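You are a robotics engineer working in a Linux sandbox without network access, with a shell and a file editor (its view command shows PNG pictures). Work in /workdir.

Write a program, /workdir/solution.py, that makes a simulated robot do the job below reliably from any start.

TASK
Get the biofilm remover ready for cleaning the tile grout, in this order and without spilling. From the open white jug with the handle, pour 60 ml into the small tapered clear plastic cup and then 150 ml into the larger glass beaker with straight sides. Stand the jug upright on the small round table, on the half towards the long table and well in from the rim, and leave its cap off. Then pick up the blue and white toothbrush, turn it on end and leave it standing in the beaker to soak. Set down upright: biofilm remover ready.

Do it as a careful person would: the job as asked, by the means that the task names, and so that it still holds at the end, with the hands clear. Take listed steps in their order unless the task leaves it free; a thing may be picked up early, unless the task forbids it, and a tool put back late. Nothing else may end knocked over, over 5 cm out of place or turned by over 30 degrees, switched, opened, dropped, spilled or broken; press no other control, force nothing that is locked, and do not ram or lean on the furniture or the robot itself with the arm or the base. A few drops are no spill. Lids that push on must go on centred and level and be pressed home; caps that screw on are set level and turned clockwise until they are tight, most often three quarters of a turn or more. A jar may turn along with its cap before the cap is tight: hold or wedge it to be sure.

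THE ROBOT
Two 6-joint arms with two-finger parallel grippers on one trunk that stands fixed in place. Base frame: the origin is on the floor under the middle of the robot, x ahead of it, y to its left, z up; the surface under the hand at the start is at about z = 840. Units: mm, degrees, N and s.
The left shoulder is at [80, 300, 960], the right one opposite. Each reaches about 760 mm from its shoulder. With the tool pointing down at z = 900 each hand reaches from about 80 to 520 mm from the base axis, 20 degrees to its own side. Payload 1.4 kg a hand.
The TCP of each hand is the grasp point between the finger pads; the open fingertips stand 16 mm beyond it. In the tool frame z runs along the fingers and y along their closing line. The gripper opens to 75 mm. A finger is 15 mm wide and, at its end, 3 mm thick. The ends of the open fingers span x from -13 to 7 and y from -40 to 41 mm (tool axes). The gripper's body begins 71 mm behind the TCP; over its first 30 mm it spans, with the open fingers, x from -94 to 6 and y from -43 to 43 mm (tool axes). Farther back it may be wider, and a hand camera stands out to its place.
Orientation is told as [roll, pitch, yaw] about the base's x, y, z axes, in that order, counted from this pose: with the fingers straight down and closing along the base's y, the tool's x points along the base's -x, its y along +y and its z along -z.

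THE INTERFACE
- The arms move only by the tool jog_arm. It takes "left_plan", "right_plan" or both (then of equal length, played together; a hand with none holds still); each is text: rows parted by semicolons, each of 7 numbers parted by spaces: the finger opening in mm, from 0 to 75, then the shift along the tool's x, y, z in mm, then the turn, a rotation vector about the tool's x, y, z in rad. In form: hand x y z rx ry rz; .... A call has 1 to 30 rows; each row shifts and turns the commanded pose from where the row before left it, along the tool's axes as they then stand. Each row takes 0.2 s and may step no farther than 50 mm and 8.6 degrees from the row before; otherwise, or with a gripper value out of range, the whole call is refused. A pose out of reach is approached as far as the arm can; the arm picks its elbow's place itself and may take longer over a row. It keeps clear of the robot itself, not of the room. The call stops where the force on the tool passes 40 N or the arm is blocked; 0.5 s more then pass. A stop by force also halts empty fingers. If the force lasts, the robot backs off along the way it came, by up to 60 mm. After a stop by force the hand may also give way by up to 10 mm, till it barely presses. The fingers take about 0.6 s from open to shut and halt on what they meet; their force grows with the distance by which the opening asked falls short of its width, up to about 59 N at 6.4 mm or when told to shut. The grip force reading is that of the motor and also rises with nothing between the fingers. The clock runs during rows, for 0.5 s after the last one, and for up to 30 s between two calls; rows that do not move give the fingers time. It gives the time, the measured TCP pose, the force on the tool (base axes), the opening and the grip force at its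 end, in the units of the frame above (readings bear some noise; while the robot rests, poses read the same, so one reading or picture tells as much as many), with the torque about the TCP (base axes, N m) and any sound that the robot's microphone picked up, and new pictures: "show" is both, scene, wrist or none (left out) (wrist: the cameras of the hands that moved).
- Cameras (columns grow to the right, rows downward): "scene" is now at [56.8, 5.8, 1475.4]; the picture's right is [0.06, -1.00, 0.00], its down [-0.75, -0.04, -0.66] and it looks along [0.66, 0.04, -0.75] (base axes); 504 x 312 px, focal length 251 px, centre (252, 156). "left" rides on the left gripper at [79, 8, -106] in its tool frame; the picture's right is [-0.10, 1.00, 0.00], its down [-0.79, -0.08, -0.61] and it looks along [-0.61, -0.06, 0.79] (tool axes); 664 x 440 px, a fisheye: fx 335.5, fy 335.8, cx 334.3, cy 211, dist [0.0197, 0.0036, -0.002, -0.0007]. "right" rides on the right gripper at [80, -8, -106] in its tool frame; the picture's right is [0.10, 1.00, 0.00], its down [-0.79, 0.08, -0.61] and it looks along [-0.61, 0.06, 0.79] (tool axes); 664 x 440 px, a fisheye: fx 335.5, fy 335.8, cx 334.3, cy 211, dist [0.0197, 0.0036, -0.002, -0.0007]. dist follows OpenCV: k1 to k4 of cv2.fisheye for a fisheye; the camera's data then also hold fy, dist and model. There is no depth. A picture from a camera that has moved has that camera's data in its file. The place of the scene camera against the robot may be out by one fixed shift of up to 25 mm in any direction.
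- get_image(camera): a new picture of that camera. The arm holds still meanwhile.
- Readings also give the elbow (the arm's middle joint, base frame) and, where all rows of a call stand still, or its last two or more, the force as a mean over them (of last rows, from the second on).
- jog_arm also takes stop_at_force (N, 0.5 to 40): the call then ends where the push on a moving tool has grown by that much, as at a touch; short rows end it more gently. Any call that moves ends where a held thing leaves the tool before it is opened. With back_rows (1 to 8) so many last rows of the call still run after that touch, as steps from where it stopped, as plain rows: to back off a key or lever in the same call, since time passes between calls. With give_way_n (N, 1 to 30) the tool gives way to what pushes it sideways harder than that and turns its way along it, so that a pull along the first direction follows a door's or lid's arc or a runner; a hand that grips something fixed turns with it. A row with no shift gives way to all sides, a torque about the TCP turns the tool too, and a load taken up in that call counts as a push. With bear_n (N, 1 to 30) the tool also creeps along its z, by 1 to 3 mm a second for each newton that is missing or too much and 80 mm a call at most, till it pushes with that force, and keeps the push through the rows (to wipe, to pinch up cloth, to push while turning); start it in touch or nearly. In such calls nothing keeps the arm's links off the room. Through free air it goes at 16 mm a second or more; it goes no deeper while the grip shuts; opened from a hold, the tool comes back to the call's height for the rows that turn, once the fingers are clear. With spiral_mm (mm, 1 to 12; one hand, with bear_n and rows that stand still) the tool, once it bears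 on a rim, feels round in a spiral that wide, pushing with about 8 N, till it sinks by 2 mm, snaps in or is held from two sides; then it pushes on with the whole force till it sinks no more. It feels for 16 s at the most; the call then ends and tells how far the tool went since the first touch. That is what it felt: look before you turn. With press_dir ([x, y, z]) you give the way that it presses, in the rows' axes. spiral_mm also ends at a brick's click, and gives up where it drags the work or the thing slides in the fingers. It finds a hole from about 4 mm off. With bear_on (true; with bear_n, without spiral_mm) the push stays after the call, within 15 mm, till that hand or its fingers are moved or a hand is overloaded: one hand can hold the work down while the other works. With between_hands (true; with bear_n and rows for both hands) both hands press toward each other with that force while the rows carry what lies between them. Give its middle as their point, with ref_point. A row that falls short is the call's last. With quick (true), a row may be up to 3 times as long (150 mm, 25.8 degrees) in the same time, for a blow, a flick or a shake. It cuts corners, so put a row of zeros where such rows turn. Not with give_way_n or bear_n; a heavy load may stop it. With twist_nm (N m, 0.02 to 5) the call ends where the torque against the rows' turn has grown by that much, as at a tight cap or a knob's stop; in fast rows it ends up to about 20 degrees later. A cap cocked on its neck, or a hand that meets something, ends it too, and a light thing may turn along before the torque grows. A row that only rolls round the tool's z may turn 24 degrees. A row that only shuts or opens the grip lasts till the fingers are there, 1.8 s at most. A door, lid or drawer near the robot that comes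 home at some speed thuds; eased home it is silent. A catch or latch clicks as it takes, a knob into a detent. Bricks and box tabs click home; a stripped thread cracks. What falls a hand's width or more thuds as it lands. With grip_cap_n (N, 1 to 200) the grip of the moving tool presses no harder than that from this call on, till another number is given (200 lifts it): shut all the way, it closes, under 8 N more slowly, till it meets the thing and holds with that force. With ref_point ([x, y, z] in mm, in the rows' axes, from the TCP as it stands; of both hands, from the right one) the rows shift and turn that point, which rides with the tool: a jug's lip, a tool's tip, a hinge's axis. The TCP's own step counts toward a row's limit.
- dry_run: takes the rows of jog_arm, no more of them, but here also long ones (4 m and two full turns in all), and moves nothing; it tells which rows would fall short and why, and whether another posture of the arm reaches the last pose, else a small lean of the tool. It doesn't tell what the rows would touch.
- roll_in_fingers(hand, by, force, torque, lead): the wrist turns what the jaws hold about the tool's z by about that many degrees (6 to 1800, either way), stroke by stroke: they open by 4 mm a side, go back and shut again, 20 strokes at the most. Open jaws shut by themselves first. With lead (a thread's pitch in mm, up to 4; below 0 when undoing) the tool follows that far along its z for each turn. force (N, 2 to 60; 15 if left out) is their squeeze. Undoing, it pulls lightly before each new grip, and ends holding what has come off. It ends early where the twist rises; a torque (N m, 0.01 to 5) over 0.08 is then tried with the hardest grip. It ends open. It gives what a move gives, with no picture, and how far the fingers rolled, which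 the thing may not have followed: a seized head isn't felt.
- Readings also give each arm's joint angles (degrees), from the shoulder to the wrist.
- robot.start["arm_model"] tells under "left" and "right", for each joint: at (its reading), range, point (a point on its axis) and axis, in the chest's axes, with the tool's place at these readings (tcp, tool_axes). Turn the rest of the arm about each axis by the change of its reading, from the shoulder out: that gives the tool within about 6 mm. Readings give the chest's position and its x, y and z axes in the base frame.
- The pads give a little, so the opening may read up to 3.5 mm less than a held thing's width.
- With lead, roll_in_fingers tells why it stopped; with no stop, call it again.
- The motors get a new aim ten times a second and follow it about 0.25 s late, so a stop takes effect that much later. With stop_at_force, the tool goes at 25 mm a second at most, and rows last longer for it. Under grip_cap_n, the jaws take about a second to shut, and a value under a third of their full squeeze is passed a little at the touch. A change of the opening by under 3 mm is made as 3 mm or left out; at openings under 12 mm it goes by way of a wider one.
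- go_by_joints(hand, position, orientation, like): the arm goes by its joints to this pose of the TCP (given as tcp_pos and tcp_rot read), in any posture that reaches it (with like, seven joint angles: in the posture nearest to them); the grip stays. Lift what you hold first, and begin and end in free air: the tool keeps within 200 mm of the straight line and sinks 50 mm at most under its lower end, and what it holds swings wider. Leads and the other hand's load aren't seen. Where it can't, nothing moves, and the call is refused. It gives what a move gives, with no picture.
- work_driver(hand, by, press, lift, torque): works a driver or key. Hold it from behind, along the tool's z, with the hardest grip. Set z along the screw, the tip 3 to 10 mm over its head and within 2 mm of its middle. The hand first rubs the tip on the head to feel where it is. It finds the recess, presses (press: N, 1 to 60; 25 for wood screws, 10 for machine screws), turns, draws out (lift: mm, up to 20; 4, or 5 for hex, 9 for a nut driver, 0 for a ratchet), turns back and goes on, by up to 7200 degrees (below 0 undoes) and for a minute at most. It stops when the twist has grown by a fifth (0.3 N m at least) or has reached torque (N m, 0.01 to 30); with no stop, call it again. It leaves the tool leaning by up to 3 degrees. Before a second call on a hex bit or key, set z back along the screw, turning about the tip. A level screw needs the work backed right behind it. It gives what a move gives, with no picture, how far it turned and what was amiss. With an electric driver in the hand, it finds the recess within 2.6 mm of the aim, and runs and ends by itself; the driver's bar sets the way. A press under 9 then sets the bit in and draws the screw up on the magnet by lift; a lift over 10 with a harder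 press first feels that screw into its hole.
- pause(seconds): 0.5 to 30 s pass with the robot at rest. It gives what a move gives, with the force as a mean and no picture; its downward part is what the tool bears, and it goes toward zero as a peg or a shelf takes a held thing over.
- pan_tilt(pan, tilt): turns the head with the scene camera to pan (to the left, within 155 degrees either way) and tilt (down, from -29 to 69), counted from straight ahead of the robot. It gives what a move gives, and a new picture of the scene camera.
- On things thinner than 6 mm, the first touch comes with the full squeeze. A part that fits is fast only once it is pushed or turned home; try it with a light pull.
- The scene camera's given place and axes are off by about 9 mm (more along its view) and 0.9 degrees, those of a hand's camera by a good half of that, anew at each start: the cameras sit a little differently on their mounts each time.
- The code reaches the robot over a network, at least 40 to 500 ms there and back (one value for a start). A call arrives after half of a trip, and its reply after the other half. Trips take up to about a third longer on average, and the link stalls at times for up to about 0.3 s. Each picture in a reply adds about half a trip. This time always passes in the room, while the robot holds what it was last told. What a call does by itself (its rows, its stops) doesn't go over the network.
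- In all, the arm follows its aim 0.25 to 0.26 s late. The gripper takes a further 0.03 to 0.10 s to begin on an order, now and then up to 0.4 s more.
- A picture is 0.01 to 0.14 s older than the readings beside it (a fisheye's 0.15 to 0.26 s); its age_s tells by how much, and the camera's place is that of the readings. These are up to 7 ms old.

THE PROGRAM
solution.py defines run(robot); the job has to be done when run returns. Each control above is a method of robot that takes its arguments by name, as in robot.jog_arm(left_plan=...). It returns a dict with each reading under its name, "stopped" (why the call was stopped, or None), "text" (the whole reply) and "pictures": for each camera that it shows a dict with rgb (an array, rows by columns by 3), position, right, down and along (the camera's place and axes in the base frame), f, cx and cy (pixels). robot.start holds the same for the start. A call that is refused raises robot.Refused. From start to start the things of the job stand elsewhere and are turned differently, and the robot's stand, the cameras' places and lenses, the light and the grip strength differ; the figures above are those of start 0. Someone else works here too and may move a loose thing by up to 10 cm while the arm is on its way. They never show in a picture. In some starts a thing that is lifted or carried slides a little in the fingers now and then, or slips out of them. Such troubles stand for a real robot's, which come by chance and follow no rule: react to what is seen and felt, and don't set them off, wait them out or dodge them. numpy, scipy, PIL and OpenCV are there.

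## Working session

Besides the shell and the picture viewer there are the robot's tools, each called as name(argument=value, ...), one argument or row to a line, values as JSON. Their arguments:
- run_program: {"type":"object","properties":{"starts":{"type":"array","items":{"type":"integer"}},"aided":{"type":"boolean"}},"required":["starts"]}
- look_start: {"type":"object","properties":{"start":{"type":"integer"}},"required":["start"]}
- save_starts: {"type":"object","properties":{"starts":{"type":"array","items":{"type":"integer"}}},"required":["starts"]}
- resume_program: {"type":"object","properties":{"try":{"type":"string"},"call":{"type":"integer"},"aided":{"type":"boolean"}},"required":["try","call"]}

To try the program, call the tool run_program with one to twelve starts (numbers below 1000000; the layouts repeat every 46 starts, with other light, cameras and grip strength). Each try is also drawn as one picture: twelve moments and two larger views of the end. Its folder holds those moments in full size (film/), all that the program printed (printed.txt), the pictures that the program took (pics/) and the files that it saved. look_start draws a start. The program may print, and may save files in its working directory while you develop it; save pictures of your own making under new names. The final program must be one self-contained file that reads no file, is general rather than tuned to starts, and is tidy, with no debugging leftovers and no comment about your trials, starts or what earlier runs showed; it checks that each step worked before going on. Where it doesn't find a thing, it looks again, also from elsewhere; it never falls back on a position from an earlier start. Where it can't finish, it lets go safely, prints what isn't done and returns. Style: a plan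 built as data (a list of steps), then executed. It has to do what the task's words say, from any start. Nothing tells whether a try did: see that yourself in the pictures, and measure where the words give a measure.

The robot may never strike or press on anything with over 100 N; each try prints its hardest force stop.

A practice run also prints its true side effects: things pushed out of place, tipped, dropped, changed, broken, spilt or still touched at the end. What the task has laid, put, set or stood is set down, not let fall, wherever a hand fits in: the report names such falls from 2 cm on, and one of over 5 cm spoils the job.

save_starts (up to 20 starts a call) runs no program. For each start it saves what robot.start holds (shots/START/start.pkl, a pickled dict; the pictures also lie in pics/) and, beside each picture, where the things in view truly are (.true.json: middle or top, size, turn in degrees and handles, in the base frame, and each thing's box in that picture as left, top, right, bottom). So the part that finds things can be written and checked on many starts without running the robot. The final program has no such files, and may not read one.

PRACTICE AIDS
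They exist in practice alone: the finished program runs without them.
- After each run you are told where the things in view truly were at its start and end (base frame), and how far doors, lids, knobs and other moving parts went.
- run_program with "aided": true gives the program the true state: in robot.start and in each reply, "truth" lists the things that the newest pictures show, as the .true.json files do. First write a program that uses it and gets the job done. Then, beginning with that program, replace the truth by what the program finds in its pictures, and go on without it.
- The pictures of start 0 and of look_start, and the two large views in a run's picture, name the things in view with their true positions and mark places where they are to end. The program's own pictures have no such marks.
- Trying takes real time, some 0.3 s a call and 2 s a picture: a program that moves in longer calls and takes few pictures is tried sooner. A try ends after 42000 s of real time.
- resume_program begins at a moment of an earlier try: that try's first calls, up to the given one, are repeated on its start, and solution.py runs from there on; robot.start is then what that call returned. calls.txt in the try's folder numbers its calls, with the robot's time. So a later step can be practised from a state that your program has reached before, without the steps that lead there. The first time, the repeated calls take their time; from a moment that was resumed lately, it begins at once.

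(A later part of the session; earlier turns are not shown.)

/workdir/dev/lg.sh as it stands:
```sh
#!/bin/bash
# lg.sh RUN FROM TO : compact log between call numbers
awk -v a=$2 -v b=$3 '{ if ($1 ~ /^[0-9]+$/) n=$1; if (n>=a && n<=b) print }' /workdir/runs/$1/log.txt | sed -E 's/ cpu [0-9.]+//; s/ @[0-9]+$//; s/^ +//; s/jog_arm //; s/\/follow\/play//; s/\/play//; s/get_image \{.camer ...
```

View /workdir/runs/027_start44/film.png

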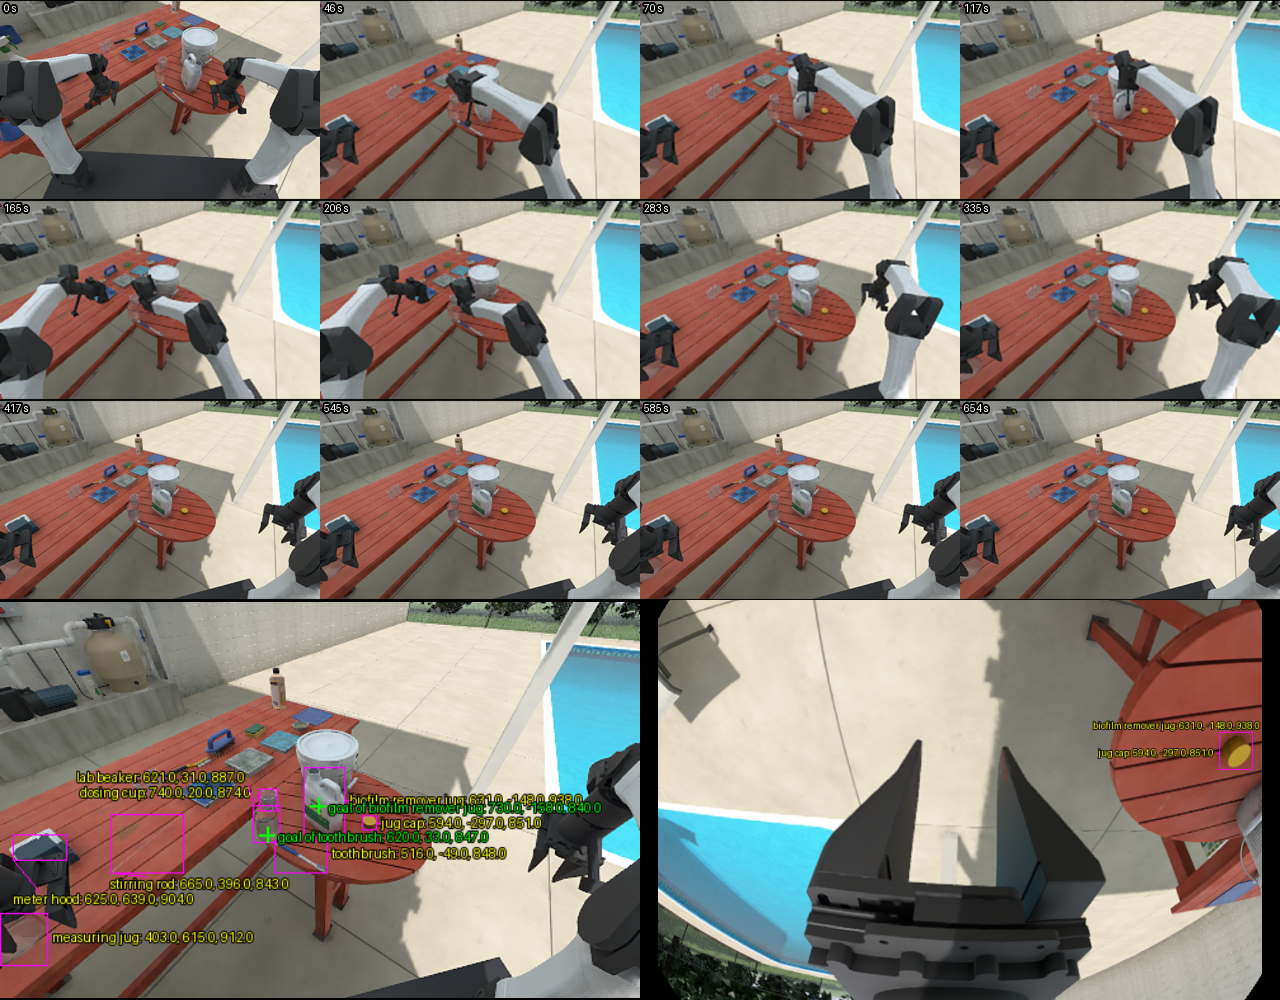

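```bash
cd /workdir && dev/lg.sh 027_start44 214 275 | grep -v "nudge \(cap\|cup\|beak\)\|search" | cut -c1-130
```

```text
214 t=271.9 right leave_jug/grip [626.9, -151.5, 979.7] w 75.0 
215 t=274.1 right leave_jug [543.9, -211.0, 1009.6] w 75.0 
216 t=277.4 right travel [515.6, -224.7, 1033.0] w 75.0 
217 IMG right see/look_at/look/picture
. register 0.99 1.39 turn [0.4 0.2 -0.7] shift [-6.8 1.9 6.3]
. nudge jug 0.93 moved [-0.1 -1.9] err [-1.9 1.2] -1
. nudge jug 0.93 moved [-0.1 -0.8] err [3.9 0.3] -0
. find jug True err [3.9 0.3] -0
## take_brush ()
218 t=283.2 right travel [478.1, -504.9, 977.2] w 75.0 
219 IMG right see/look_at/look/picture
. register 0.98 0.84 turn [0.8 0.2 -0.8] shift [-4.5 -5.3 8.9]
. nudge brush 0.01 moved [0.7 -4.4] err [35.4 -509.8] -96
. nudge brush 0.01 moved [0.4 -3.8] err [40.5 -503.8] -96
. find brush False 
220 t=287.0 right travel [482.7, -435.9, 982.4] w 75.0 
221 IMG right see/look_at/look/picture
. register 1.00 0.22 turn [-0.1 -0.1 -1.2] shift [1.8 1.5 6.9]
. nudge brush 0.19 moved [18.2 12.2] err [58.3 -487.8] -88
. find brush False 
222 t=290.9 right travel [413.6, -540.8, 983.6] w 75.0 
223 IMG right see/look_at/look/picture
. register 0.94 1.05 turn [0.8 0.1 -0.9] shift [12.4 18.9 5.9]
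. nudge brush 0.08 moved [0.2 -2.4] err [40.3 -502.4] -92
. nudge jug 0.82 moved [6.6 8. ] err [15.8 13.9] 1
. find brush True err [284.8 56. ] -179
## TROUBLE the toothbrush is out of reach
224 t=295.8 left travel [300.3, 393.0, 1029.3] w 75.0 
225 t=298.3 right travel [252.2, -521.1, 1025.6] w 75.0 
226 t=299.4 pan_tilt right _att2/attempt/survey [252.0, -520.8, 1025.7] w 75.0 
. find_table [680.8 -248.1 840. ] 45 0.64
. find pail True err [-11. -5.2] 
. find jug True err [-9.9 -5.4] 0
. find brush True err [24.7 -502. ] -91
. find cap True err [-24.1 -3.7] 
227 t=307.8 left travel [509.8, 37.9, 1013.3] w 75.0 
228 IMG left survey/look_at/look/picture
. register 0.88 1.37 turn [-0.2 -1.1 -1.1] shift [-8.7 -0.6 1.1]
. nudge jug 0.98 moved [0. 0.1] err [-9.9 -5.3] -1
. nudge brush 0.15 moved [3.8 17.8] err [28.5 -484.2] -96
229 t=311.4 left travel [470.6, -46.3, 1015.2] w 75.0 
230 IMG left survey/look_at/look/picture
. register 1.00 0.96 turn [-0.8 -1.2 -1.4] shift [-31.7 4.2 -1.9]
. nudge jug 0.86 moved [-20.1 6.4] err [-30. 1.1] -1
. nudge brush 0.58 moved [3.9 6.5] err [28.6 -495.5] -93
231 t=316.9 left travel [335.1, 378.8, 1029.0] w 75.0 
. find beaker True err [-8.9 -2.8] 
. find cup True err [-21.6 -1.7] 
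232 t=321.9 right travel [481.7, -512.1, 958.3] w 75.0 
233 IMG right see/look_at/look/picture
. register 0.97 0.79 turn [0.9 0.2 -0.9] shift [-25.2 -5.2 8.4]
. nudge brush -0.00 moved [-9. 2.2] err [15.7 -499.8] -89
. nudge brush 0.01 moved [-4.8 -0.9] err [46.1 -497.4] -91
. find brush False 
234 t=325.6 right travel [473.0, -430.5, 984.3] w 75.0 
235 IMG right see/look_at/look/picture
. register 0.99 0.43 turn [-0.1 -0.1 -1.2] shift [1.9 1.5 7.2]
. nudge brush 0.44 moved [8.9 6.6] err [59.7 -489.9] -92
. find brush False 
236 t=329.3 right travel [428.1, -515.9, 1007.9] w 75.0 
237 IMG right see/look_at/look/picture
. register 1.00 1.38 turn [0.4 -0.1 -1. ] shift [14.3 6.9 7.4]
. nudge jug 0.71 moved [0.5 0.3] err [16.8 0.4] 0
. nudge brush 0.03 moved [-4.5 -3.1] err [46.3 -499.7] -91
. find brush False 
238 t=335.4 left travel [323.3, 378.6, 1029.0] w 75.0 
239 t=337.4 right travel [252.1, -519.6, 1025.4] w 75.0 
240 t=338.6 pan_tilt right take_brush/see/survey [252.1, -519.6, 1025.3] w 75.0 
. find_table [680.9 -247.2 840. ] 45 0.64
. find pail True err [-11. -4.5] 
. find jug True err [-9.2 -4.5] 0
. find brush True err [24.7 -501.2] -91
. find cap True err [-24.4 -3.2] 
241 t=346.6 left travel [532.2, 24.0, 1023.2] w 75.0 
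242 IMG left survey/look_at/look/picture
. register 1.00 1.40 turn [-0.4 -1.3 -0.7] shift [-8.6 -2. 5.3]
. nudge jug 0.93 moved [-0.2 0.1] err [-9.4 -4.4] -0
. nudge brush 0.00 moved [0.1 -3.5] err [24.8 -504.6] -87
243 t=350.4 left travel [469.4, -47.2, 995.3] w 75.0 
244 IMG left survey/look_at/look/picture
. register 0.96 1.13 turn [-0.5 -0.8 -1.1] shift [-12.6 -1.4 0.6]
. nudge jug 0.92 moved [-0.7 0.3] err [-10. -4.2] 0
. nudge brush -0.01 moved [-2. 1.5] err [22.7 -499.7] -92
245 t=356.6 left travel [319.8, 383.5, 1026.6] w 75.0 
. find beaker True err [-10.7 -0.6] 
. find cup True err [-11.1 -4.8] 
246 t=362.2 right travel [559.0, -567.6, 903.4] w 38.0 
247 t=363.1 right grasp_brush/settle [560.8, -570.3, 898.6] w 38.0 
248 IMG right attempt/take_brush/grasp_brush/picture
. nudge brush 0.35 moved [-0.7 -2.8] err [23.9 -503.9] -90
. find brush False 
249 t=365.6 right travel [484.8, -514.0, 949.9] w 75.0 
250 IMG right see/look_at/look/picture
. register 0.98 0.64 turn [0.8 0.2 -0.9] shift [-21.1 -4.1 7.4]
. nudge brush -0.03 moved [-7.4 4.9] err [17.3 -496.3] -88
. nudge brush -0.02 moved [-7.4 1. ] err [39.3 -495.7] -91
. find brush False 
251 t=368.8 right travel [472.9, -430.5, 985.0] w 75.0 
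252 IMG right see/look_at/look/picture
. register 1.00 0.33 turn [-0. -0.1 -1.1] shift [1.7 1.3 7.3]
. nudge brush 0.38 moved [13.4 6.7] err [60.2 -490. ] -92
. find brush False 
253 t=372.8 right travel [428.3, -517.0, 1009.2] w 75.0 
254 IMG right see/look_at/look/picture
. register 1.00 1.35 turn [0.5 -0.2 -0.8] shift [9.4 4.4 6.8]
. nudge jug 0.71 moved [-0.5 -0.6] err [11.9 -0.4] 1
. nudge brush 0.04 moved [-2.2 -4.9] err [44.6 -501.6] -88
. find brush True err [211.2 -10.8] 2
## TROUBLE the toothbrush is out of reach
255 t=378.5 left travel [306.2, 383.9, 1027.4] w 75.0 
256 t=380.4 right travel [251.3, -521.4, 1026.1] w 75.0 
257 t=381.6 pan_tilt right _att2/attempt/survey [251.2, -521.4, 1026.0] w 75.0 
. find_table [681.7 -247.7 840. ] 45 0.64
. find pail True err [-10.1 -4.9] 
. find jug True err [-8.7 -4.8] -0
. find brush True err [43.3 -518.8] 90
. find cap True err [-24. -3.2] 
258 t=388.4 left travel [510.6, 26.5, 1013.5] w 75.0 
259 IMG left survey/look_at/look/picture
. register 0.91 1.26 turn [0.2 -0.9 -0.6] shift [-11.1 -2.6 5.2]
. nudge jug 0.96 moved [0.3 -0.2] err [-8.4 -5. ] -0
. nudge brush -0.00 moved [-1.7 0.5] err [41.6 -518.3] 96
260 t=392.0 left travel [473.8, -47.6, 1012.6] w 75.0 
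261 IMG left survey/look_at/look/picture
. register 1.00 1.04 turn [-0.6 -1.1 -1.1] shift [-10.7 -2.3 -1.1]
. nudge jug 0.94 moved [-0.1 0.1] err [-8.6 -4.8] -0
. nudge brush 0.45 moved [17.6 16.3] err [61. -502.5] 91
262 t=398.0 left travel [314.4, 385.7, 1028.7] w 75.0 
. find beaker True err [-8.4 -1.9] 
. find cup True err [-3.4 -3.7] 
263 t=402.3 right travel [485.5, -519.4, 946.6] w 75.0 
264 IMG right see/look_at/look/picture
. register 0.97 0.57 turn [1. 0.1 -0.8] shift [0.8 0.2 8.3]
. nudge brush 0.01 moved [-1.4 5.1] err [41.9 -513.8] 73
. find brush False 
265 t=405.4 right travel [493.4, -447.5, 981.7] w 75.0 
266 IMG right see/look_at/look/picture
. register 1.00 0.12 turn [-0.1 -0.1 -1.3] shift [2. 1.6 6.4]
. nudge brush -0.01 moved [1.2 10.2] err [44.5 -508.6] 100
. find brush False 
267 t=409.4 right travel [422.2, -553.4, 985.4] w 75.0 
268 IMG right see/look_at/look/picture
. register 0.90 1.19 turn [0.8 0.1 -0.9] shift [-7.9 6.4 6.5]
. nudge jug 0.84 moved [4.5 5.8] err [-4.1 0.9] 0
. nudge brush 0.07 moved [-0.2 0.6] err [43.1 -518.2] 91
. find brush False 
269 t=413.4 left travel [307.4, 390.1, 1029.0] w 75.0 
270 t=415.8 right travel [252.3, -520.6, 1024.8] w 75.0 
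271 t=417.0 pan_tilt right take_brush/see/survey [252.3, -520.5, 1024.7] w 75.0 
. find_table [682.3 -245.6 840. ] 45 0.64
. find pail True err [-12. -4.7] 
. find jug True err [-10. -4.8] -0
. find brush True err [25.1 -502.1] -91
. find cap True err [-24.8 -3.5] 
272 t=425.2 left travel [514.2, 36.4, 1014.5] w 75.0 
273 IMG left survey/look_at/look/picture
. register 0.91 1.36 turn [-0.4 -1.1 -1. ] shift [-9.2 -1.9 -0.4]
. nudge jug 0.93 moved [0.3 -0.3] err [-9.7 -5.1] -0
. nudge brush 0.13 moved [-3.1 19.9] err [22.1 -482.3] -95
274 t=429.2 left travel [472.4, -44.0, 1014.8] w 75.0 
275 IMG left survey/look_at/look/picture
. register 1.00 1.05 turn [-0.6 -1. -1. ] shift [-12.8 -2.3 -0.3]
. nudge jug 0.92 moved [-0.7 0. ] err [-10.5 -4.9] -0
. nudge brush 0.45 moved [17.9 13.1] err [43. -489.] -92
```

```bash
cd /workdir; wc -l src/*.py; ls runs | tail -8
```

```text
   149 src/a_kin.py
   108 src/b_geo.py
   222 src/c_vis.py
   388 src/d_things.py
   122 src/d_x_gauge.py
   379 src/e_plan.py
   148 src/f_arm.py
   622 src/g_job.py
  2138 total
026_start26
026_start5
026_start8
027_start1
027_start16
027_start34
027_start44
027_start6
```

```bash
cd /workdir; cat src/g_job.py
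```

```text
# ---------------------------------------------------------------- the job

class Dose:
    """A pour that is timed by the gauge. Pictures tell no time, so the robot's clock is reckoned on between moves."""

    def __init__(self, job, pour, gauge, amount):
        self.job, self.pour, self.gauge, self.amount, self.before = job, pour, gauge, amount, job.poured[pour.name]
        self.trip = self.epoch = 0.0
        job.right.wait(0.5)
        self.set_clock()
        gauge.zero([job.left.picture(0.0) for _ in range(3)], self.before, 1.25 * amount + 20)
        job.right.wait(0.5)
        self.trip = max(0.04, (job.right.time - 0.5 - self.now()) / 5.5)
        self.set_clock()
        self.flow = Flow(pour.onset + job.late - self.before / pour.ml_a_degree, pour.ml_a_degree, self.before,
                         self.now(), job.stance(pour.side).tilt)

    def set_clock(self):
        self.epoch = self.job.right.time + self.trip / 2 - time.process_time()

    def now(self):
        return self.epoch + time.process_time()

    def sleep(self, seconds):
        time.sleep(max(seconds, 0.0))
        self.epoch += max(seconds, 0.0)

    def onset(self):
        return self.flow.likely(self.flow.onset) + self.before / self.pour.ml_a_degree

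    def tip(self, tilt):
        """Tips the jug. A lip that stays high tells that the hand rests on something, so the pour goes on higher up."""
        goal = self.pour.at(tilt)
        self.job.bring(goal)
        self.set_clock()
        stance = self.job.stance(self.pour.side)
        self.flow.tipped(self.job.right.time, stance.tilt)
        if stance.lip[2] > goal.lip[2] + 14:
            self.pour.lip = self.pour.lip + 10 * UP

    def read(self, after):
        self.sleep(after)
        asked, view = self.now(), self.job.left.picture(0.0)
        self.epoch += 1.5 * self.trip
        self.flow.weigh(asked + self.trip / 2 - view.age, self.gauge.volumes, self.gauge.read(view))
        self.job.poured[self.pour.name] = self.flow.likely(self.flow.poured)

    def run(self):
        """Tips the jug until it runs well, watches the level rise and tips it back in time."""
        flow, trip, amount, looks = self.flow, self.trip, self.amount, 2
        for _ in range(50):
            poured, stream = flow.forecast(self.now() + trip / 2 + 0.35)
            short, wait = amount - poured, max(0.0, 0.3 - 1.5 * trip if looks else 0.45 - trip)
            if short < max(stream * (wait + 1.5 * trip + 0.2), 0.02 * amount):
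                self.sleep(min(short / max(stream, 1.0), 2.0))
                break
            wanted = np.clip(short / (1.6 + 2 * trip), 6.0, 6.0 + amount / 7.5)
            tilt = min(flow.tilt_for(wanted, self.now() + 1.0), flow.tilt + 4, self.pour.onset + 16)
            if looks > (stream > 5) and tilt > flow.tilt + 0.9 and short > stream * (1.6 + 3 * trip):
                self.tip(tilt)
                looks = 0
            else:
                self.read(wait)
                looks += 1
        self.tip(flow.tilt - 10)
        for after in (0.8, 0.3, 0.3):
            self.read(after)


class Job:
    """The steps of the job, and what is known of the table and the things on it."""

    def __init__(self, robot):
        self.robot = robot
        self.left, self.right = Arm(robot, 'left'), Arm(robot, 'right')
        self.table, self.places = None, {}
        self.load, self.last_seen, self.side, self.brush_grip = None, None, 90.0, None
        self.poured, self.late = {'cup': 0.0, 'beaker': 0.0}, 0.0

    # ------------------------------------------------------------ moving about and looking

    def posts(self, *without):
        posts = [post for name, pose in self.places.items() if name not in without for post in posts_of(name, pose)]
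        if self.table is not None:
            posts += [(*place(self.table, [LONG_TABLE_EDGE + 230, y, 0])[:2], 160, 175) for y in range(500, 1200, 100)]
        return posts

    def travel(self, arm, goal, carried=np.zeros((0, 3))):
        busy = (self.right if arm is self.left else self.left).cloud()
        if arm is self.left and self.load:
            busy = np.vstack([busy, place(self.load.pose, JUG_CLOUD)])
        if not arm.follow(plan_travel(arm.hand, arm.pose, goal, self.posts(), busy, carried)):
            raise Trouble('the %s arm met something on its way' % arm.hand)

    def look(self, arm):
        """A view from a hand, set right by the planks and the known things, whose places it brings up to date."""
        arm.correct(blend(arm.pose, shifted(arm.read, arm.offset * [1, 1, 0]), 0.5))
        view = arm.picture()
        flat, value = register(view, self.table, self.places)
        arm.learn(view)
        if flat and value > 0.6:
            for name in [name for name in self.places if name != 'pail' and in_sight(view, name, self.places) > 0.6]:
                pose, value = nudge(view, THINGS[name], self.places[name], 6.0)
                if value > THINGS[name].sure and np.linalg.norm(pose[0] - self.places[name][0]) < 18:
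                    self.places[name] = blend(self.places[name], pose, 0.6)
        if arm is self.right:
            self.shift_map(-arm.offset * [1, 1, 0], view)
        return view

    def shift_map(self, by, view):
        """Keeps the places in the terms of the right arm, which does the work."""
        self.table, view.pose = shifted(self.table, by), shifted(view.pose, by)
        self.places = {name: shifted(pose, by) for name, pose in self.places.items()}
        for arm in (self.left, self.right):
            arm.offset = arm.offset + by

    def look_at(self, arm, target, azimuth, distance, slope):
        arm.opening = WIDE_OPEN
        self.travel(arm, plan_look(arm.hand, target, azimuth, distance, slope, self.posts()))
        return self.look(arm)

    def find(self, name, views, radius=None):
        """Searches pictures for a thing, all over the small table or so far round its last place."""
        thing, old = THINGS[name], self.places.get(name)
        spots = place(self.table, block((-OVAL[0], OVAL[0]), (-OVAL[1], OVAL[1]), (0, 0), thing.step)[::2])
        taken = [(x, y, 0.85 * r + 0.7 * thing.posts[0][1], 1) for x, y, r, high in self.posts(name) if high > 30]
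        spots = spots[(inside(self.table, spots) > -15) & ~within(spots + UP / 2, taken)]
        headings = [0] if thing.round else np.arange(0, 360, 12)
        if radius:
            spots = np.vstack([spots[np.linalg.norm(spots - old[0], axis=1) < radius], old[0]])
            headings = [0] if thing.round else heading_of(old) + np.arange(-48, 49, 12)
        pose = search(views, thing, spots, headings, thing.step)[0]
        value = max(likeness(view, thing, pose[0][None], pose[1][None], 1.0, True)[0] for view in views)
        if radius:
            near, near_value = nudge(views[-1], thing, old, 5.0)
            if near_value > max(thing.sure, value * (0.8 if isinstance(thing, Vessel) else 1.0)):
                pose, value = near, near_value
        if value > thing.sure:
            self.places[name] = pose
        return value > thing.sure

    def see(self, name, azimuth, distance, slope):
        """Finds a thing again with the right hand's camera; from other sides, then from afar, if need be."""
        target = self.places[name][0] + THINGS[name].posts[0][2] / 2.5 * UP
        for aside, farther, radius in ((0, 0, 125), (-30, 70, 160), (25, 70, None)):
            if self.find(name, [self.look_at(self.right, target, azimuth + aside, distance + farther, slope)], radius):
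                return
        self.survey()

    def survey(self):
        """Finds the small table and the things on it."""
        for arm in (self.left, self.right):
            arm.opening = WIDE_OPEN
            if self.table is None:
                arm.follow([shifted(arm.pose, [-50, 0, 130])])
            self.travel(arm, PARK[arm.hand])
        for pan, tilt in ((-12, 42), (-24, 47), (2, 36)):
            scene = View(self.robot.pan_tilt(pan=pan, tilt=tilt)['pictures']['scene'])
            table, value = find_table(scene)
            if value > 0.55:
                break
        else:
            raise Trouble('the small table was not found')
        self.table, self.places, views = table, {}, []
        for name in ('pail', 'jug', 'brush', 'cap'):
            self.find(name, [scene])
        for arm, x, y, azimuth in SURVEY:
            arm = getattr(self, arm)
            views.append(self.look_at(arm, place(self.table, [x, y, 40]), azimuth, 370, 36))
            if len(views) > 1:
                self.travel(arm, PARK[arm.hand])
                scene.pose = match_level(scene, self.places)[0]
                missing = [name for name in THINGS if name not in self.places and not self.find(name, views + [scene])]
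                if set(missing) <= {'cap'}:
                    return
        raise Trouble('the %s was not found' % missing[0])

    def close_look(self, point):
        """Sets the right arm's pose right against a point of the jug before it; False if the jug is not there."""
        arm, known = self.right, self.places['jug']
        seen, value = locate(arm.picture(), THINGS['jug'], known, np.array(point), 12.0, (2.0, 2.0, 1.5))
        miss = place(seen, point) - place(known, point)
        if value < 0.4 or np.linalg.norm(miss) > 45 or abs(miss @ arm.pose[1][:, 1]) > 24:
            return False
        arm.correct(compose(compose(known, invert(seen)), arm.pose))
        return True

    # ------------------------------------------------------------ the jug

    def choose_grips(self):
        """The grips on the jug from which both vessels are poured into well, the best first."""
        costs = []
        for grip in BODY_GRIPS:
            plans = [plan_pours(Site(self.places, grip), name, self.places[name][0]) for name in ('cup', 'beaker')]
            costs.append(sum(weight * (plan[0][0] if plan else 1000) for weight, plan in zip((1, 0.5), plans))
                         - 1.2 * grip[0][0] + 0.3 * grip[0][2])
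        return [BODY_GRIPS[k] for k in np.argsort(costs) if costs[k] < min(costs) + 8]

    def see_jug(self):
        jug = self.places['jug']
        self.see('jug', radial(jug[0]) + np.clip(wrap(heading_of(jug) - radial(jug[0])), -30, 30), 310, 29)

    def twist_jug(self, grip, way):
        """Takes the standing jug by its neck and turns it on the table."""
        arm, pose = self.right, compose(self.places['jug'], grip)
        arm.opening = NECK_OPENING
        self.travel(arm, backed(pose, 50))
        arm.settle(backed(pose, 50))
        if not self.close_look(NECK):
            return
        arm.shift([pose])
        arm.settle(pose)
        arm.grip(0, grip_cap_n=200)
        if 25 < arm.width < 42:
            held = compose(invert(self.places['jug']), arm.pose)
            arm.follow([shifted(compose(jug, held), -3 * UP) for jug in way[1:]], 12)
            self.places['jug'] = flat_on_table(compose(arm.pose, invert(held)))
            arm.follow([arm.pose])
        arm.grip(NECK_OPENING + 6)
        arm.follow([backed(arm.pose, 50)], 15)

    def grasp_jug(self, grip):
        arm, (far, near, goal) = self.right, approach(self.places['jug'], grip)
        self.travel(arm, far)
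        for pose in (far, near):
            arm.shift([pose])
            arm.settle(pose)
            if not self.close_look([-63.5, 0, 115]):
                return False
        arm.settle(near, 1.5)
        arm.shift([goal])
        arm.grip(0, grip_cap_n=200)
        self.load = Load(arm, grip)
        if not (56 < arm.width < 66 and self.see_load() and self.load.grip[0][0] > grip[0][0] - 9):
            self.leave_jug()
        return self.load is not None

    def see_load(self, view=None):
        """Looks how the jug sits in the hand; False if it cannot be told or has slid too far."""
        load, view, jug = self.load, view or self.right.picture(0.2, fingers=False), THINGS['jug']
        seen, value = locate(view, jug, load.pose, load.grip[0], (7, 3, 8), (1.5, 4, 0.5))
        if value < 0.85 * load.clear:
            wider = locate(view, jug, load.pose, load.grip[0], (14, 4, 20), (2, 10, 0.5))
            seen, value = max((seen, value), wider, key=lambda one: one[1])
        if value < 0.45:
            return False
        load.grip, load.clear = compose(invert(seen), self.right.pose), value
        return load.grip[0][0] > -36 and load.grip[0][2] < 152

    def leave_jug(self):
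        arm = self.right
        arm.grip(WIDE_OPEN)
        back = -unit(arm.pose[1][:, 2] * [1, 1, 0])
        start, self.load = shifted(arm.pose, arm.command[0] - arm.read[0]), None
        arm.follow([shifted(start, 80 * back + 4 * UP), shifted(start, 105 * back + 30 * UP)], 15)

    def take_jug(self):
        if self.load:
            return
        grips = None
        for _ in range(9):
            self.see_jug()
            grips = grips or self.choose_grips()
            jug, posts = self.places['jug'], self.posts('jug')
            handy = [grip for grip in grips if can_take(jug, grip, posts)]
            stroke = None if handy else plan_twist(jug, grips[0], posts, self.table)
            handy += [grip for grip in BODY_GRIPS if can_take(jug, grip, posts, 3.0)]
            if stroke:
                self.twist_jug(*stroke)
            elif not handy:
                raise Trouble('the jug is out of reach')
            elif self.grasp_jug(handy[0]):
                self.carry([upright(shifted(self.places.pop('jug'), 38 * UP), 90)])
                return
        raise Trouble('the jug could not be picked up')

    def carry(self, way, wary=True):
        for stance in way:
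            self.bring(stance)
            if not self.see_load() and wary:
                raise Trouble('the jug does not sit well in the hand')

    def bring(self, stance):
        self.last_seen = self.load.pose
        if not self.load.move(stance.pose()):
            raise Trouble('the jug met something on its way')

    def stance(self, side):
        """The held jug's stance, taken as tipping to a side."""
        lip, rot = place(self.load.pose, lip_on_jug(side)), self.load.pose[1]
        axis = rot @ towards(side + 90)
        return Stance(lip, wrap(bearing(axis) - 90 - side), side, math.degrees(math.acos(min(1.0, rot[2, 2]))))

    def straighten(self, stance):
        """Draws the tilted jug back from a vessel and brings it upright."""
        site, ahead, goals = Site(self.places, self.load.grip), radial(stance.lip), [beside(stance)]
        for back in (130, 180, 80, 230):
            for swing in (0, -12, 12):
                lip = ARM_BASE['right'] + rz(swing) @ (stance.lip - back * towards(ahead) - ARM_BASE['right'])
                goals.append(Stance(lip, 0.5 * (stance.heading + ahead), stance.side, 0.0))
        for goal in goals:
            way = site.carry(stance, goal)
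            if way:
                return self.carry(way, False)
        raise Trouble('there is no way back from the pour')

    def way_to(self, site, stance):
< truncated lines 310-318 >
...hat should show a vessel in its place does not."""
        glimpse = Glimpse(view, THINGS[name], self.places[name])
        return (glimpse.share > 0.4 and in_sight(view, name, self.places) > 0.6
                and nudge(view, glimpse, self.places[name], 5.0)[1] < least)

    def find_vessels(self, names):
        """Looks from higher up, and from two sides, for vessels that have left their places."""
        target = self.places[names[0]][0] + 30 * UP
        views = [self.look_at(self.left, target, azimuth, 340, 38) for azimuth in (-25, -55)]
        for name in names:
            if not (self.find(name, views, 125) or self.find(name, views)):
                raise Trouble('the %s was not found again' % name)

    def watch(self, name, busy):
        """Brings the left hand to where it sees into a vessel, clear of the busy points, and sets it right by that."""
        arm, vessel, other = self.left, THINGS[name], 'cup' if name == 'beaker' else 'beaker'
        for least, other_least in ((0.25, 0.13), (0.22, -1.0), (0.18, -1.0), (0.18, -1.0)):
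            self.travel(arm, plan_watch(posts_of(name, self.places[name])[0], busy, self.posts(), arm.as_read))
            arm.wait(0.6)
            view = self.look(arm)
            known = self.places[name]
            missed = [one for one, bar in ((name, least), (other, other_least)) if self.misses(view, one, bar)]
            if missed:
                self.find_vessels(missed)
            elif Glimpse(view, vessel, known).share > 0.9 and lookup(view.open, view.project(known[0])) > 0.5:
                seen = locate(view, vessel, known, vessel.height / 2 * UP, 3.0, 0.5)[0]
                view.pose = compose(compose(known, invert(seen)), view.pose)
                arm.correct(compose(view.pose, invert(arm.mount)))
                return Gauge(view, vessel, known)
        raise Trouble('the left hand does not get to see into the ' + name)

    def prepare(self, name):
        """Plans a pour and the way to it, and sets the left hand to watch it."""
        for _ in range(3):
            site, known = Site(self.places, self.load.grip), dict(self.places)
            plans = ((pour, self.way_to(site, pour.poised())) for _, pour in plan_pours(site, name, known[name][0])[:20])
            pour, way = next((plan for plan in plans if plan[1]), (None, None))
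            if pour is None:
                raise Trouble('there is no way to pour into the ' + name)
            gauge = self.watch(name, np.vstack([np.vstack([place(stance.pose(), JUG_CLOUD),
                                                           arm_cloud('right', compose(stance.pose(), site.grip))])
                                                for stance in pour.stances() + way]))
            if max(np.linalg.norm(self.places[one][0] - known[one][0]) for one in ('cup', 'beaker')) < 12:
                site, spot = Site(self.places, self.load.grip), pour.spot + self.places[name][0] - known[name][0]
                return Pour(site, name, spot, pour.heading, pour.side), way, gauge
        raise Trouble('the %s does not stay in its place' % name)

    def aim_lip(self, pour, gauge, way):
        """Brings the jug's lip over a vessel in stages, each set right by sight; False if the vessel has left its place."""
        self.carry(way[:-1])
        last = pour.at(pour.onset + self.late - 10)
        for stance, doubt in ((way[-1], 12.0), (pour.poised(), 6.0), (last, 5.0)):
            self.bring(stance)
            own, watch = self.right.picture(0.2, fingers=False), self.left.picture(0.0)
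            if not self.see_load(own):
                raise Trouble('the jug does not sit well in the hand')
            if gauge.is_gone(watch):
                return False
            if not self.sight_lip(pour, own, watch, doubt) and stance is not last:
                raise Trouble('the jug is not seen over the ' + pour.name)
        return True

    def sight_lip(self, pour, own, watch, doubt):
        """Corrects the jug's pose by where both hands' cameras see it against the vessel; False if neither does."""
        arm, vessel, known, sightings = self.right, THINGS[pour.name], self.places[pour.name], []
        jug, lip, middle = self.load.pose, lip_on_jug(pour.side), 0.7 * vessel.height * UP
        seen, value = locate(watch, THINGS['jug'], jug, lip, doubt, 2.0)
        if value > 0.38:
            sightings.append((place(seen, lip) - place(jug, lip), place(jug, lip) - watch.pose[0], 2.0, 10.0))
        rot = blend(jug, seen, 0.6 * (value > 0.38))[1]
        own.cover('right', arm.width)
        own.blind(own.project(place(jug, JUG_BODY)))
        seen, value = locate(own, vessel, known, middle, doubt, 1.0)
        if value > 0.25 and Glimpse(own, vessel, seen).share > 0.3:
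            sightings.append((place(known, middle) - place(seen, middle), place(known, middle) - own.pose[0], 3.5, 20.0))
        arm.correct(compose((place(jug, lip) + fuse(sightings, doubt) - rot @ lip, rot), self.load.grip))
        return bool(sightings)

    def dose(self, pour, gauge, amount):
        """Pours into a vessel, and tops up if that leaves it short."""
        dose = Dose(self, pour, gauge, amount)
        for _ in range(3):
            dose.run()
            if self.poured[pour.name] > 0.93 * amount:
                break
        self.late = 0.7 * (dose.onset() - pour.onset)

    def pour(self, name, amount):
        for _ in range(3):
            if self.poured[name] > 0.85 * amount:
                return
            self.take_jug()
            pour, way, gauge = self.prepare(name)
            self.side = pour.side
            if self.aim_lip(pour, gauge, way):
                self.dose(pour, gauge, amount)
            self.carry([pour.poised()], False)
            self.straighten(pour.poised())
        if self.poured[name] < 0.85 * amount:
            raise Trouble('too little has run into the ' + name)

    def stand_jug(self):
        for _ in range(3):
            self.take_jug()
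            self.travel(self.left, PARK['left'])
            load, site = self.load, Site(self.places, self.load.grip)
            spots = zip(range(12), plan_stand(load.grip, self.posts(), self.table, self.places['brush']))
            plans = ((jug, site.carry(self.stance(90), upright(jug, 90))) for _, jug in spots)
            jug, way = next((plan for plan in plans if plan[1]), (None, None))
            if jug is None:
                raise Trouble('there is no place to stand the jug')
            self.carry(way, False)
            self.set_down(jug)
            self.see_jug()
            foot = self.places['jug'][0]
            if place(invert(self.table), foot)[0] > -45 and inside(self.table, foot) > 75:
                return
        raise Trouble('the jug does not stand where it should')

    def set_down(self, jug):
        load = self.load
        for high, borne in ((30, 1.0), (12, 1.0), (-8, 1.0), (-3, 0.5), (0, 0.0)):
            self.last_seen = load.pose
            load.move(shifted(jug, high * UP), borne)
        self.right.jump(self.right.read)
        self.places['jug'] = flat_on_table(load.pose)
        self.leave_jug()

    # ------------------------------------------------------------ the toothbrush

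    def grasp_brush(self, grip):
        arm = self.right
        arm.opening = BRUSH_OPENING
        above = shifted(compose(self.places['brush'], grip), 45 * UP)
        self.travel(arm, above)
        arm.settle(above)
        expected = self.places['brush'][0]
        if not self.find('brush', [arm.picture()], 40) or np.linalg.norm(self.places['brush'][0] - expected) > 28:
            return False
        pose = compose(self.places['brush'], grip)
        arm.shift([shifted(pose, 12 * UP)])
        arm.settle(shifted(pose, 12 * UP))
        arm.shift([shifted(pose, -14 * UP)], 6)
        arm.grip(0, grip_cap_n=25)
        held = compose(invert(self.places['brush']), arm.pose)
        self.brush_grip = (np.array([held[0][0], grip[0][1], grip[0][2]]), grip[1])
        away = 12 * unit((pose[0] - self.places['beaker'][0]) * [1, 1, 0])
        arm.follow([shifted(pose, 10 * UP + away / 2), shifted(pose, 45 * UP + away)], 12)
        if 7 < arm.width < 22:
            del self.places['brush']
            return True
        self.brush_grip = None
        arm.grip(BRUSH_OPENING)
        return False

    def lay_brush(self):
        arm, grip = self.right, self.brush_grip
        brush = plan_relay(grip, self.posts(), self.table)
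        pose = compose(brush, grip)
        self.travel(arm, shifted(pose, 45 * UP), place(invert(grip), BRUSH_CLOUD))
        arm.follow([shifted(pose, -8 * UP)], 8)
        self.places['brush'], self.brush_grip = brush, None
        arm.grip(BRUSH_OPENING)
        arm.follow([shifted(pose, 50 * UP)], 12)

    def take_brush(self):
        if self.brush_grip is not None:
            return
        for _ in range(6):
            self.see('brush', radial(self.places['brush'][0]), 260, 48)
            brush, posts = self.places['brush'], self.posts('brush')
            grip = first_grip(brush, UPENDING_GRIPS, posts, 8)
            if grip is not None:
                if self.grasp_brush(grip):
                    return
            else:
                grip = first_grip(brush, MOVING_GRIPS, posts, 10)
                if grip is None:
                    raise Trouble('the toothbrush is out of reach')
                if self.grasp_brush(grip):
                    self.lay_brush()
        raise Trouble('the toothbrush could not be picked up')

    def sight_brush(self):
        """Corrects the right arm's pose by how far to the side the left hand's camera sees the toothbrush's head."""
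        view, brush = self.left.picture(), compose(self.right.pose, invert(self.brush_grip))
        seen, value = locate(view, THINGS['brush'], brush, self.brush_grip[0], 12.0, 3.0)
        if value > 0.4:
            tip = place(brush, BRUSH_TIP) - view.pose[0]
            aside, sight = unit(np.cross(UP, tip)), place(seen, BRUSH_TIP) - view.pose[0]
            self.right.offset = self.right.offset + aside * (unit(sight) @ aside) * np.linalg.norm(tip)

    def brush_stands(self):
        """Whether the left hand's camera sees the toothbrush's blue grip over the beaker."""
        view, beaker = self.left.picture(), self.places['beaker'][0]
        poses = [head_down(beaker - out * towards(azimuth) + 3 * UP, azimuth, lean)
                 for azimuth in range(0, 360, 6) for out, lean in ((28, 32), (14, 25), (0, 18))]
        grips = np.array([place(pose, block((-70, -30), (0, 0), (4, 4), 5)[::4]) for pose in poses])
        return lookup(blur(view.field('blue'), 2.5), view.project(grips)).mean(1).max() > 0.3

    def soak_brush(self):
        self.take_brush()
        arm, grip, beaker = self.right, self.brush_grip, self.places['beaker'][0]
        azimuth = plan_dip(beaker, grip, self.posts())

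        def at(high, lean=0.0):
            return compose(head_down(self.places['beaker'][0] + high * UP, azimuth, lean), grip)

        busy = np.vstack([arm_cloud('right', shifted(at(high), -back * towards(azimuth)))
                          for high in (0, 120) for back in (0, 80)])
        self.watch('beaker', busy)
        self.travel(arm, shifted(at(135), -50 * towards(azimuth)), place(invert(grip), BRUSH_CLOUD))
        arm.follow([at(122)], 15)
        for high in (122, 116):
            arm.settle(at(high))
            self.sight_brush()
        if not 7 < arm.width < 22:
            raise Dropped()
        arm.settle(at(116))
        arm.shift([at(50)])
        arm.settle(at(50))
        arm.shift([at(8), at(-6, 8)], 8)
        self.brush_grip = None
        arm.grip(BRUSH_OPENING + 12)
        arm.follow([shifted(at(10, 4), -70 * towards(azimuth))], 12)
        if not self.brush_stands():
            raise Trouble('the toothbrush does not stand in the beaker')

    # ------------------------------------------------------------ the end, and setbacks

    def park(self):
        for arm in (self.right, self.left):
            self.travel(arm, PARK[arm.hand])

    def let_go(self):
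        """Takes the hand away from what has slipped out of it."""
        arm = self.right
        arm.wait(1.0)
        arm.command = arm.read
        if self.load:
            self.places['jug'] = (on_table(place(self.last_seen, JUG_MASS_CENTRE)), rz(heading_of(self.last_seen)))
            arm.grip(WIDE_OPEN)
            arm.follow([shifted(arm.pose, 20 * UP - 100 * unit(arm.pose[1][:, 2] * [1, 1, 0]))], 15)
        self.load, self.brush_grip = None, None

    def put_down(self):
        """Sets down whatever the right hand holds: in a free place, or else where it is."""
        try:
            if self.load:
                if self.stance(self.side).tilt > 15:
                    self.straighten(self.stance(self.side))
                self.stand_jug()
            elif self.brush_grip is not None:
                self.lay_brush()
        except Dropped:
            self.let_go()
        except Trouble:
            if self.load:
                self.set_down(beside(self.stance(self.side)).pose())

    def attempt(self, step, arguments):
        """Does a step; after a slip or other trouble it frees the hand, looks over the table and tries again."""
        troubles = 0
        for retry in range(6):
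            try:
                if retry:
                    self.survey()
                return step(self, *arguments)
            except Dropped:
                self.let_go()
            except Trouble:
                troubles += 1
                self.put_down()
                if troubles > 2:
                    raise
        raise Trouble('things keep slipping from the hand')


# Views of the small table: the hand, the point of the table that it looks at and the azimuth it looks along.
SURVEY = [('left', 60, 110, -60), ('left', 60, 110, -25), ('right', 0, 0, 25), ('left', 0, 0, -45), ('right', 0, 0, 55)]

PLAN = [
    ('look over the table', Job.survey, ()),
    ('pick up the jug', Job.take_jug, ()),
    ('pour 60 ml into the cup', Job.pour, ('cup', 60.0)),
    ('pour 150 ml into the beaker', Job.pour, ('beaker', 150.0)),
    ('stand the jug on the small table', Job.stand_jug, ()),
    ('pick up the toothbrush', Job.take_brush, ()),
    ('stand the toothbrush in the beaker', Job.soak_brush, ()),
    ('take the hands clear', Job.park, ()),
]


def run(robot):
    job = Job(robot)
    for index, (words, step, arguments) in enumerate(PLAN):
        try:
            job.attempt(step, arguments)
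        except (Trouble, Dropped, robot.Refused) as trouble:
            print('Stopped: %s. Not done: %s.' % (trouble, '; '.join(words for words, _, _ in PLAN[index:])))
            with contextlib.suppress(Trouble, Dropped, robot.Refused):
                job.put_down()
                job.park()
            return
    print('Biofilm remover ready: about %(cup).0f ml in the cup, %(beaker).0f ml in the beaker.' % job.poured)
```

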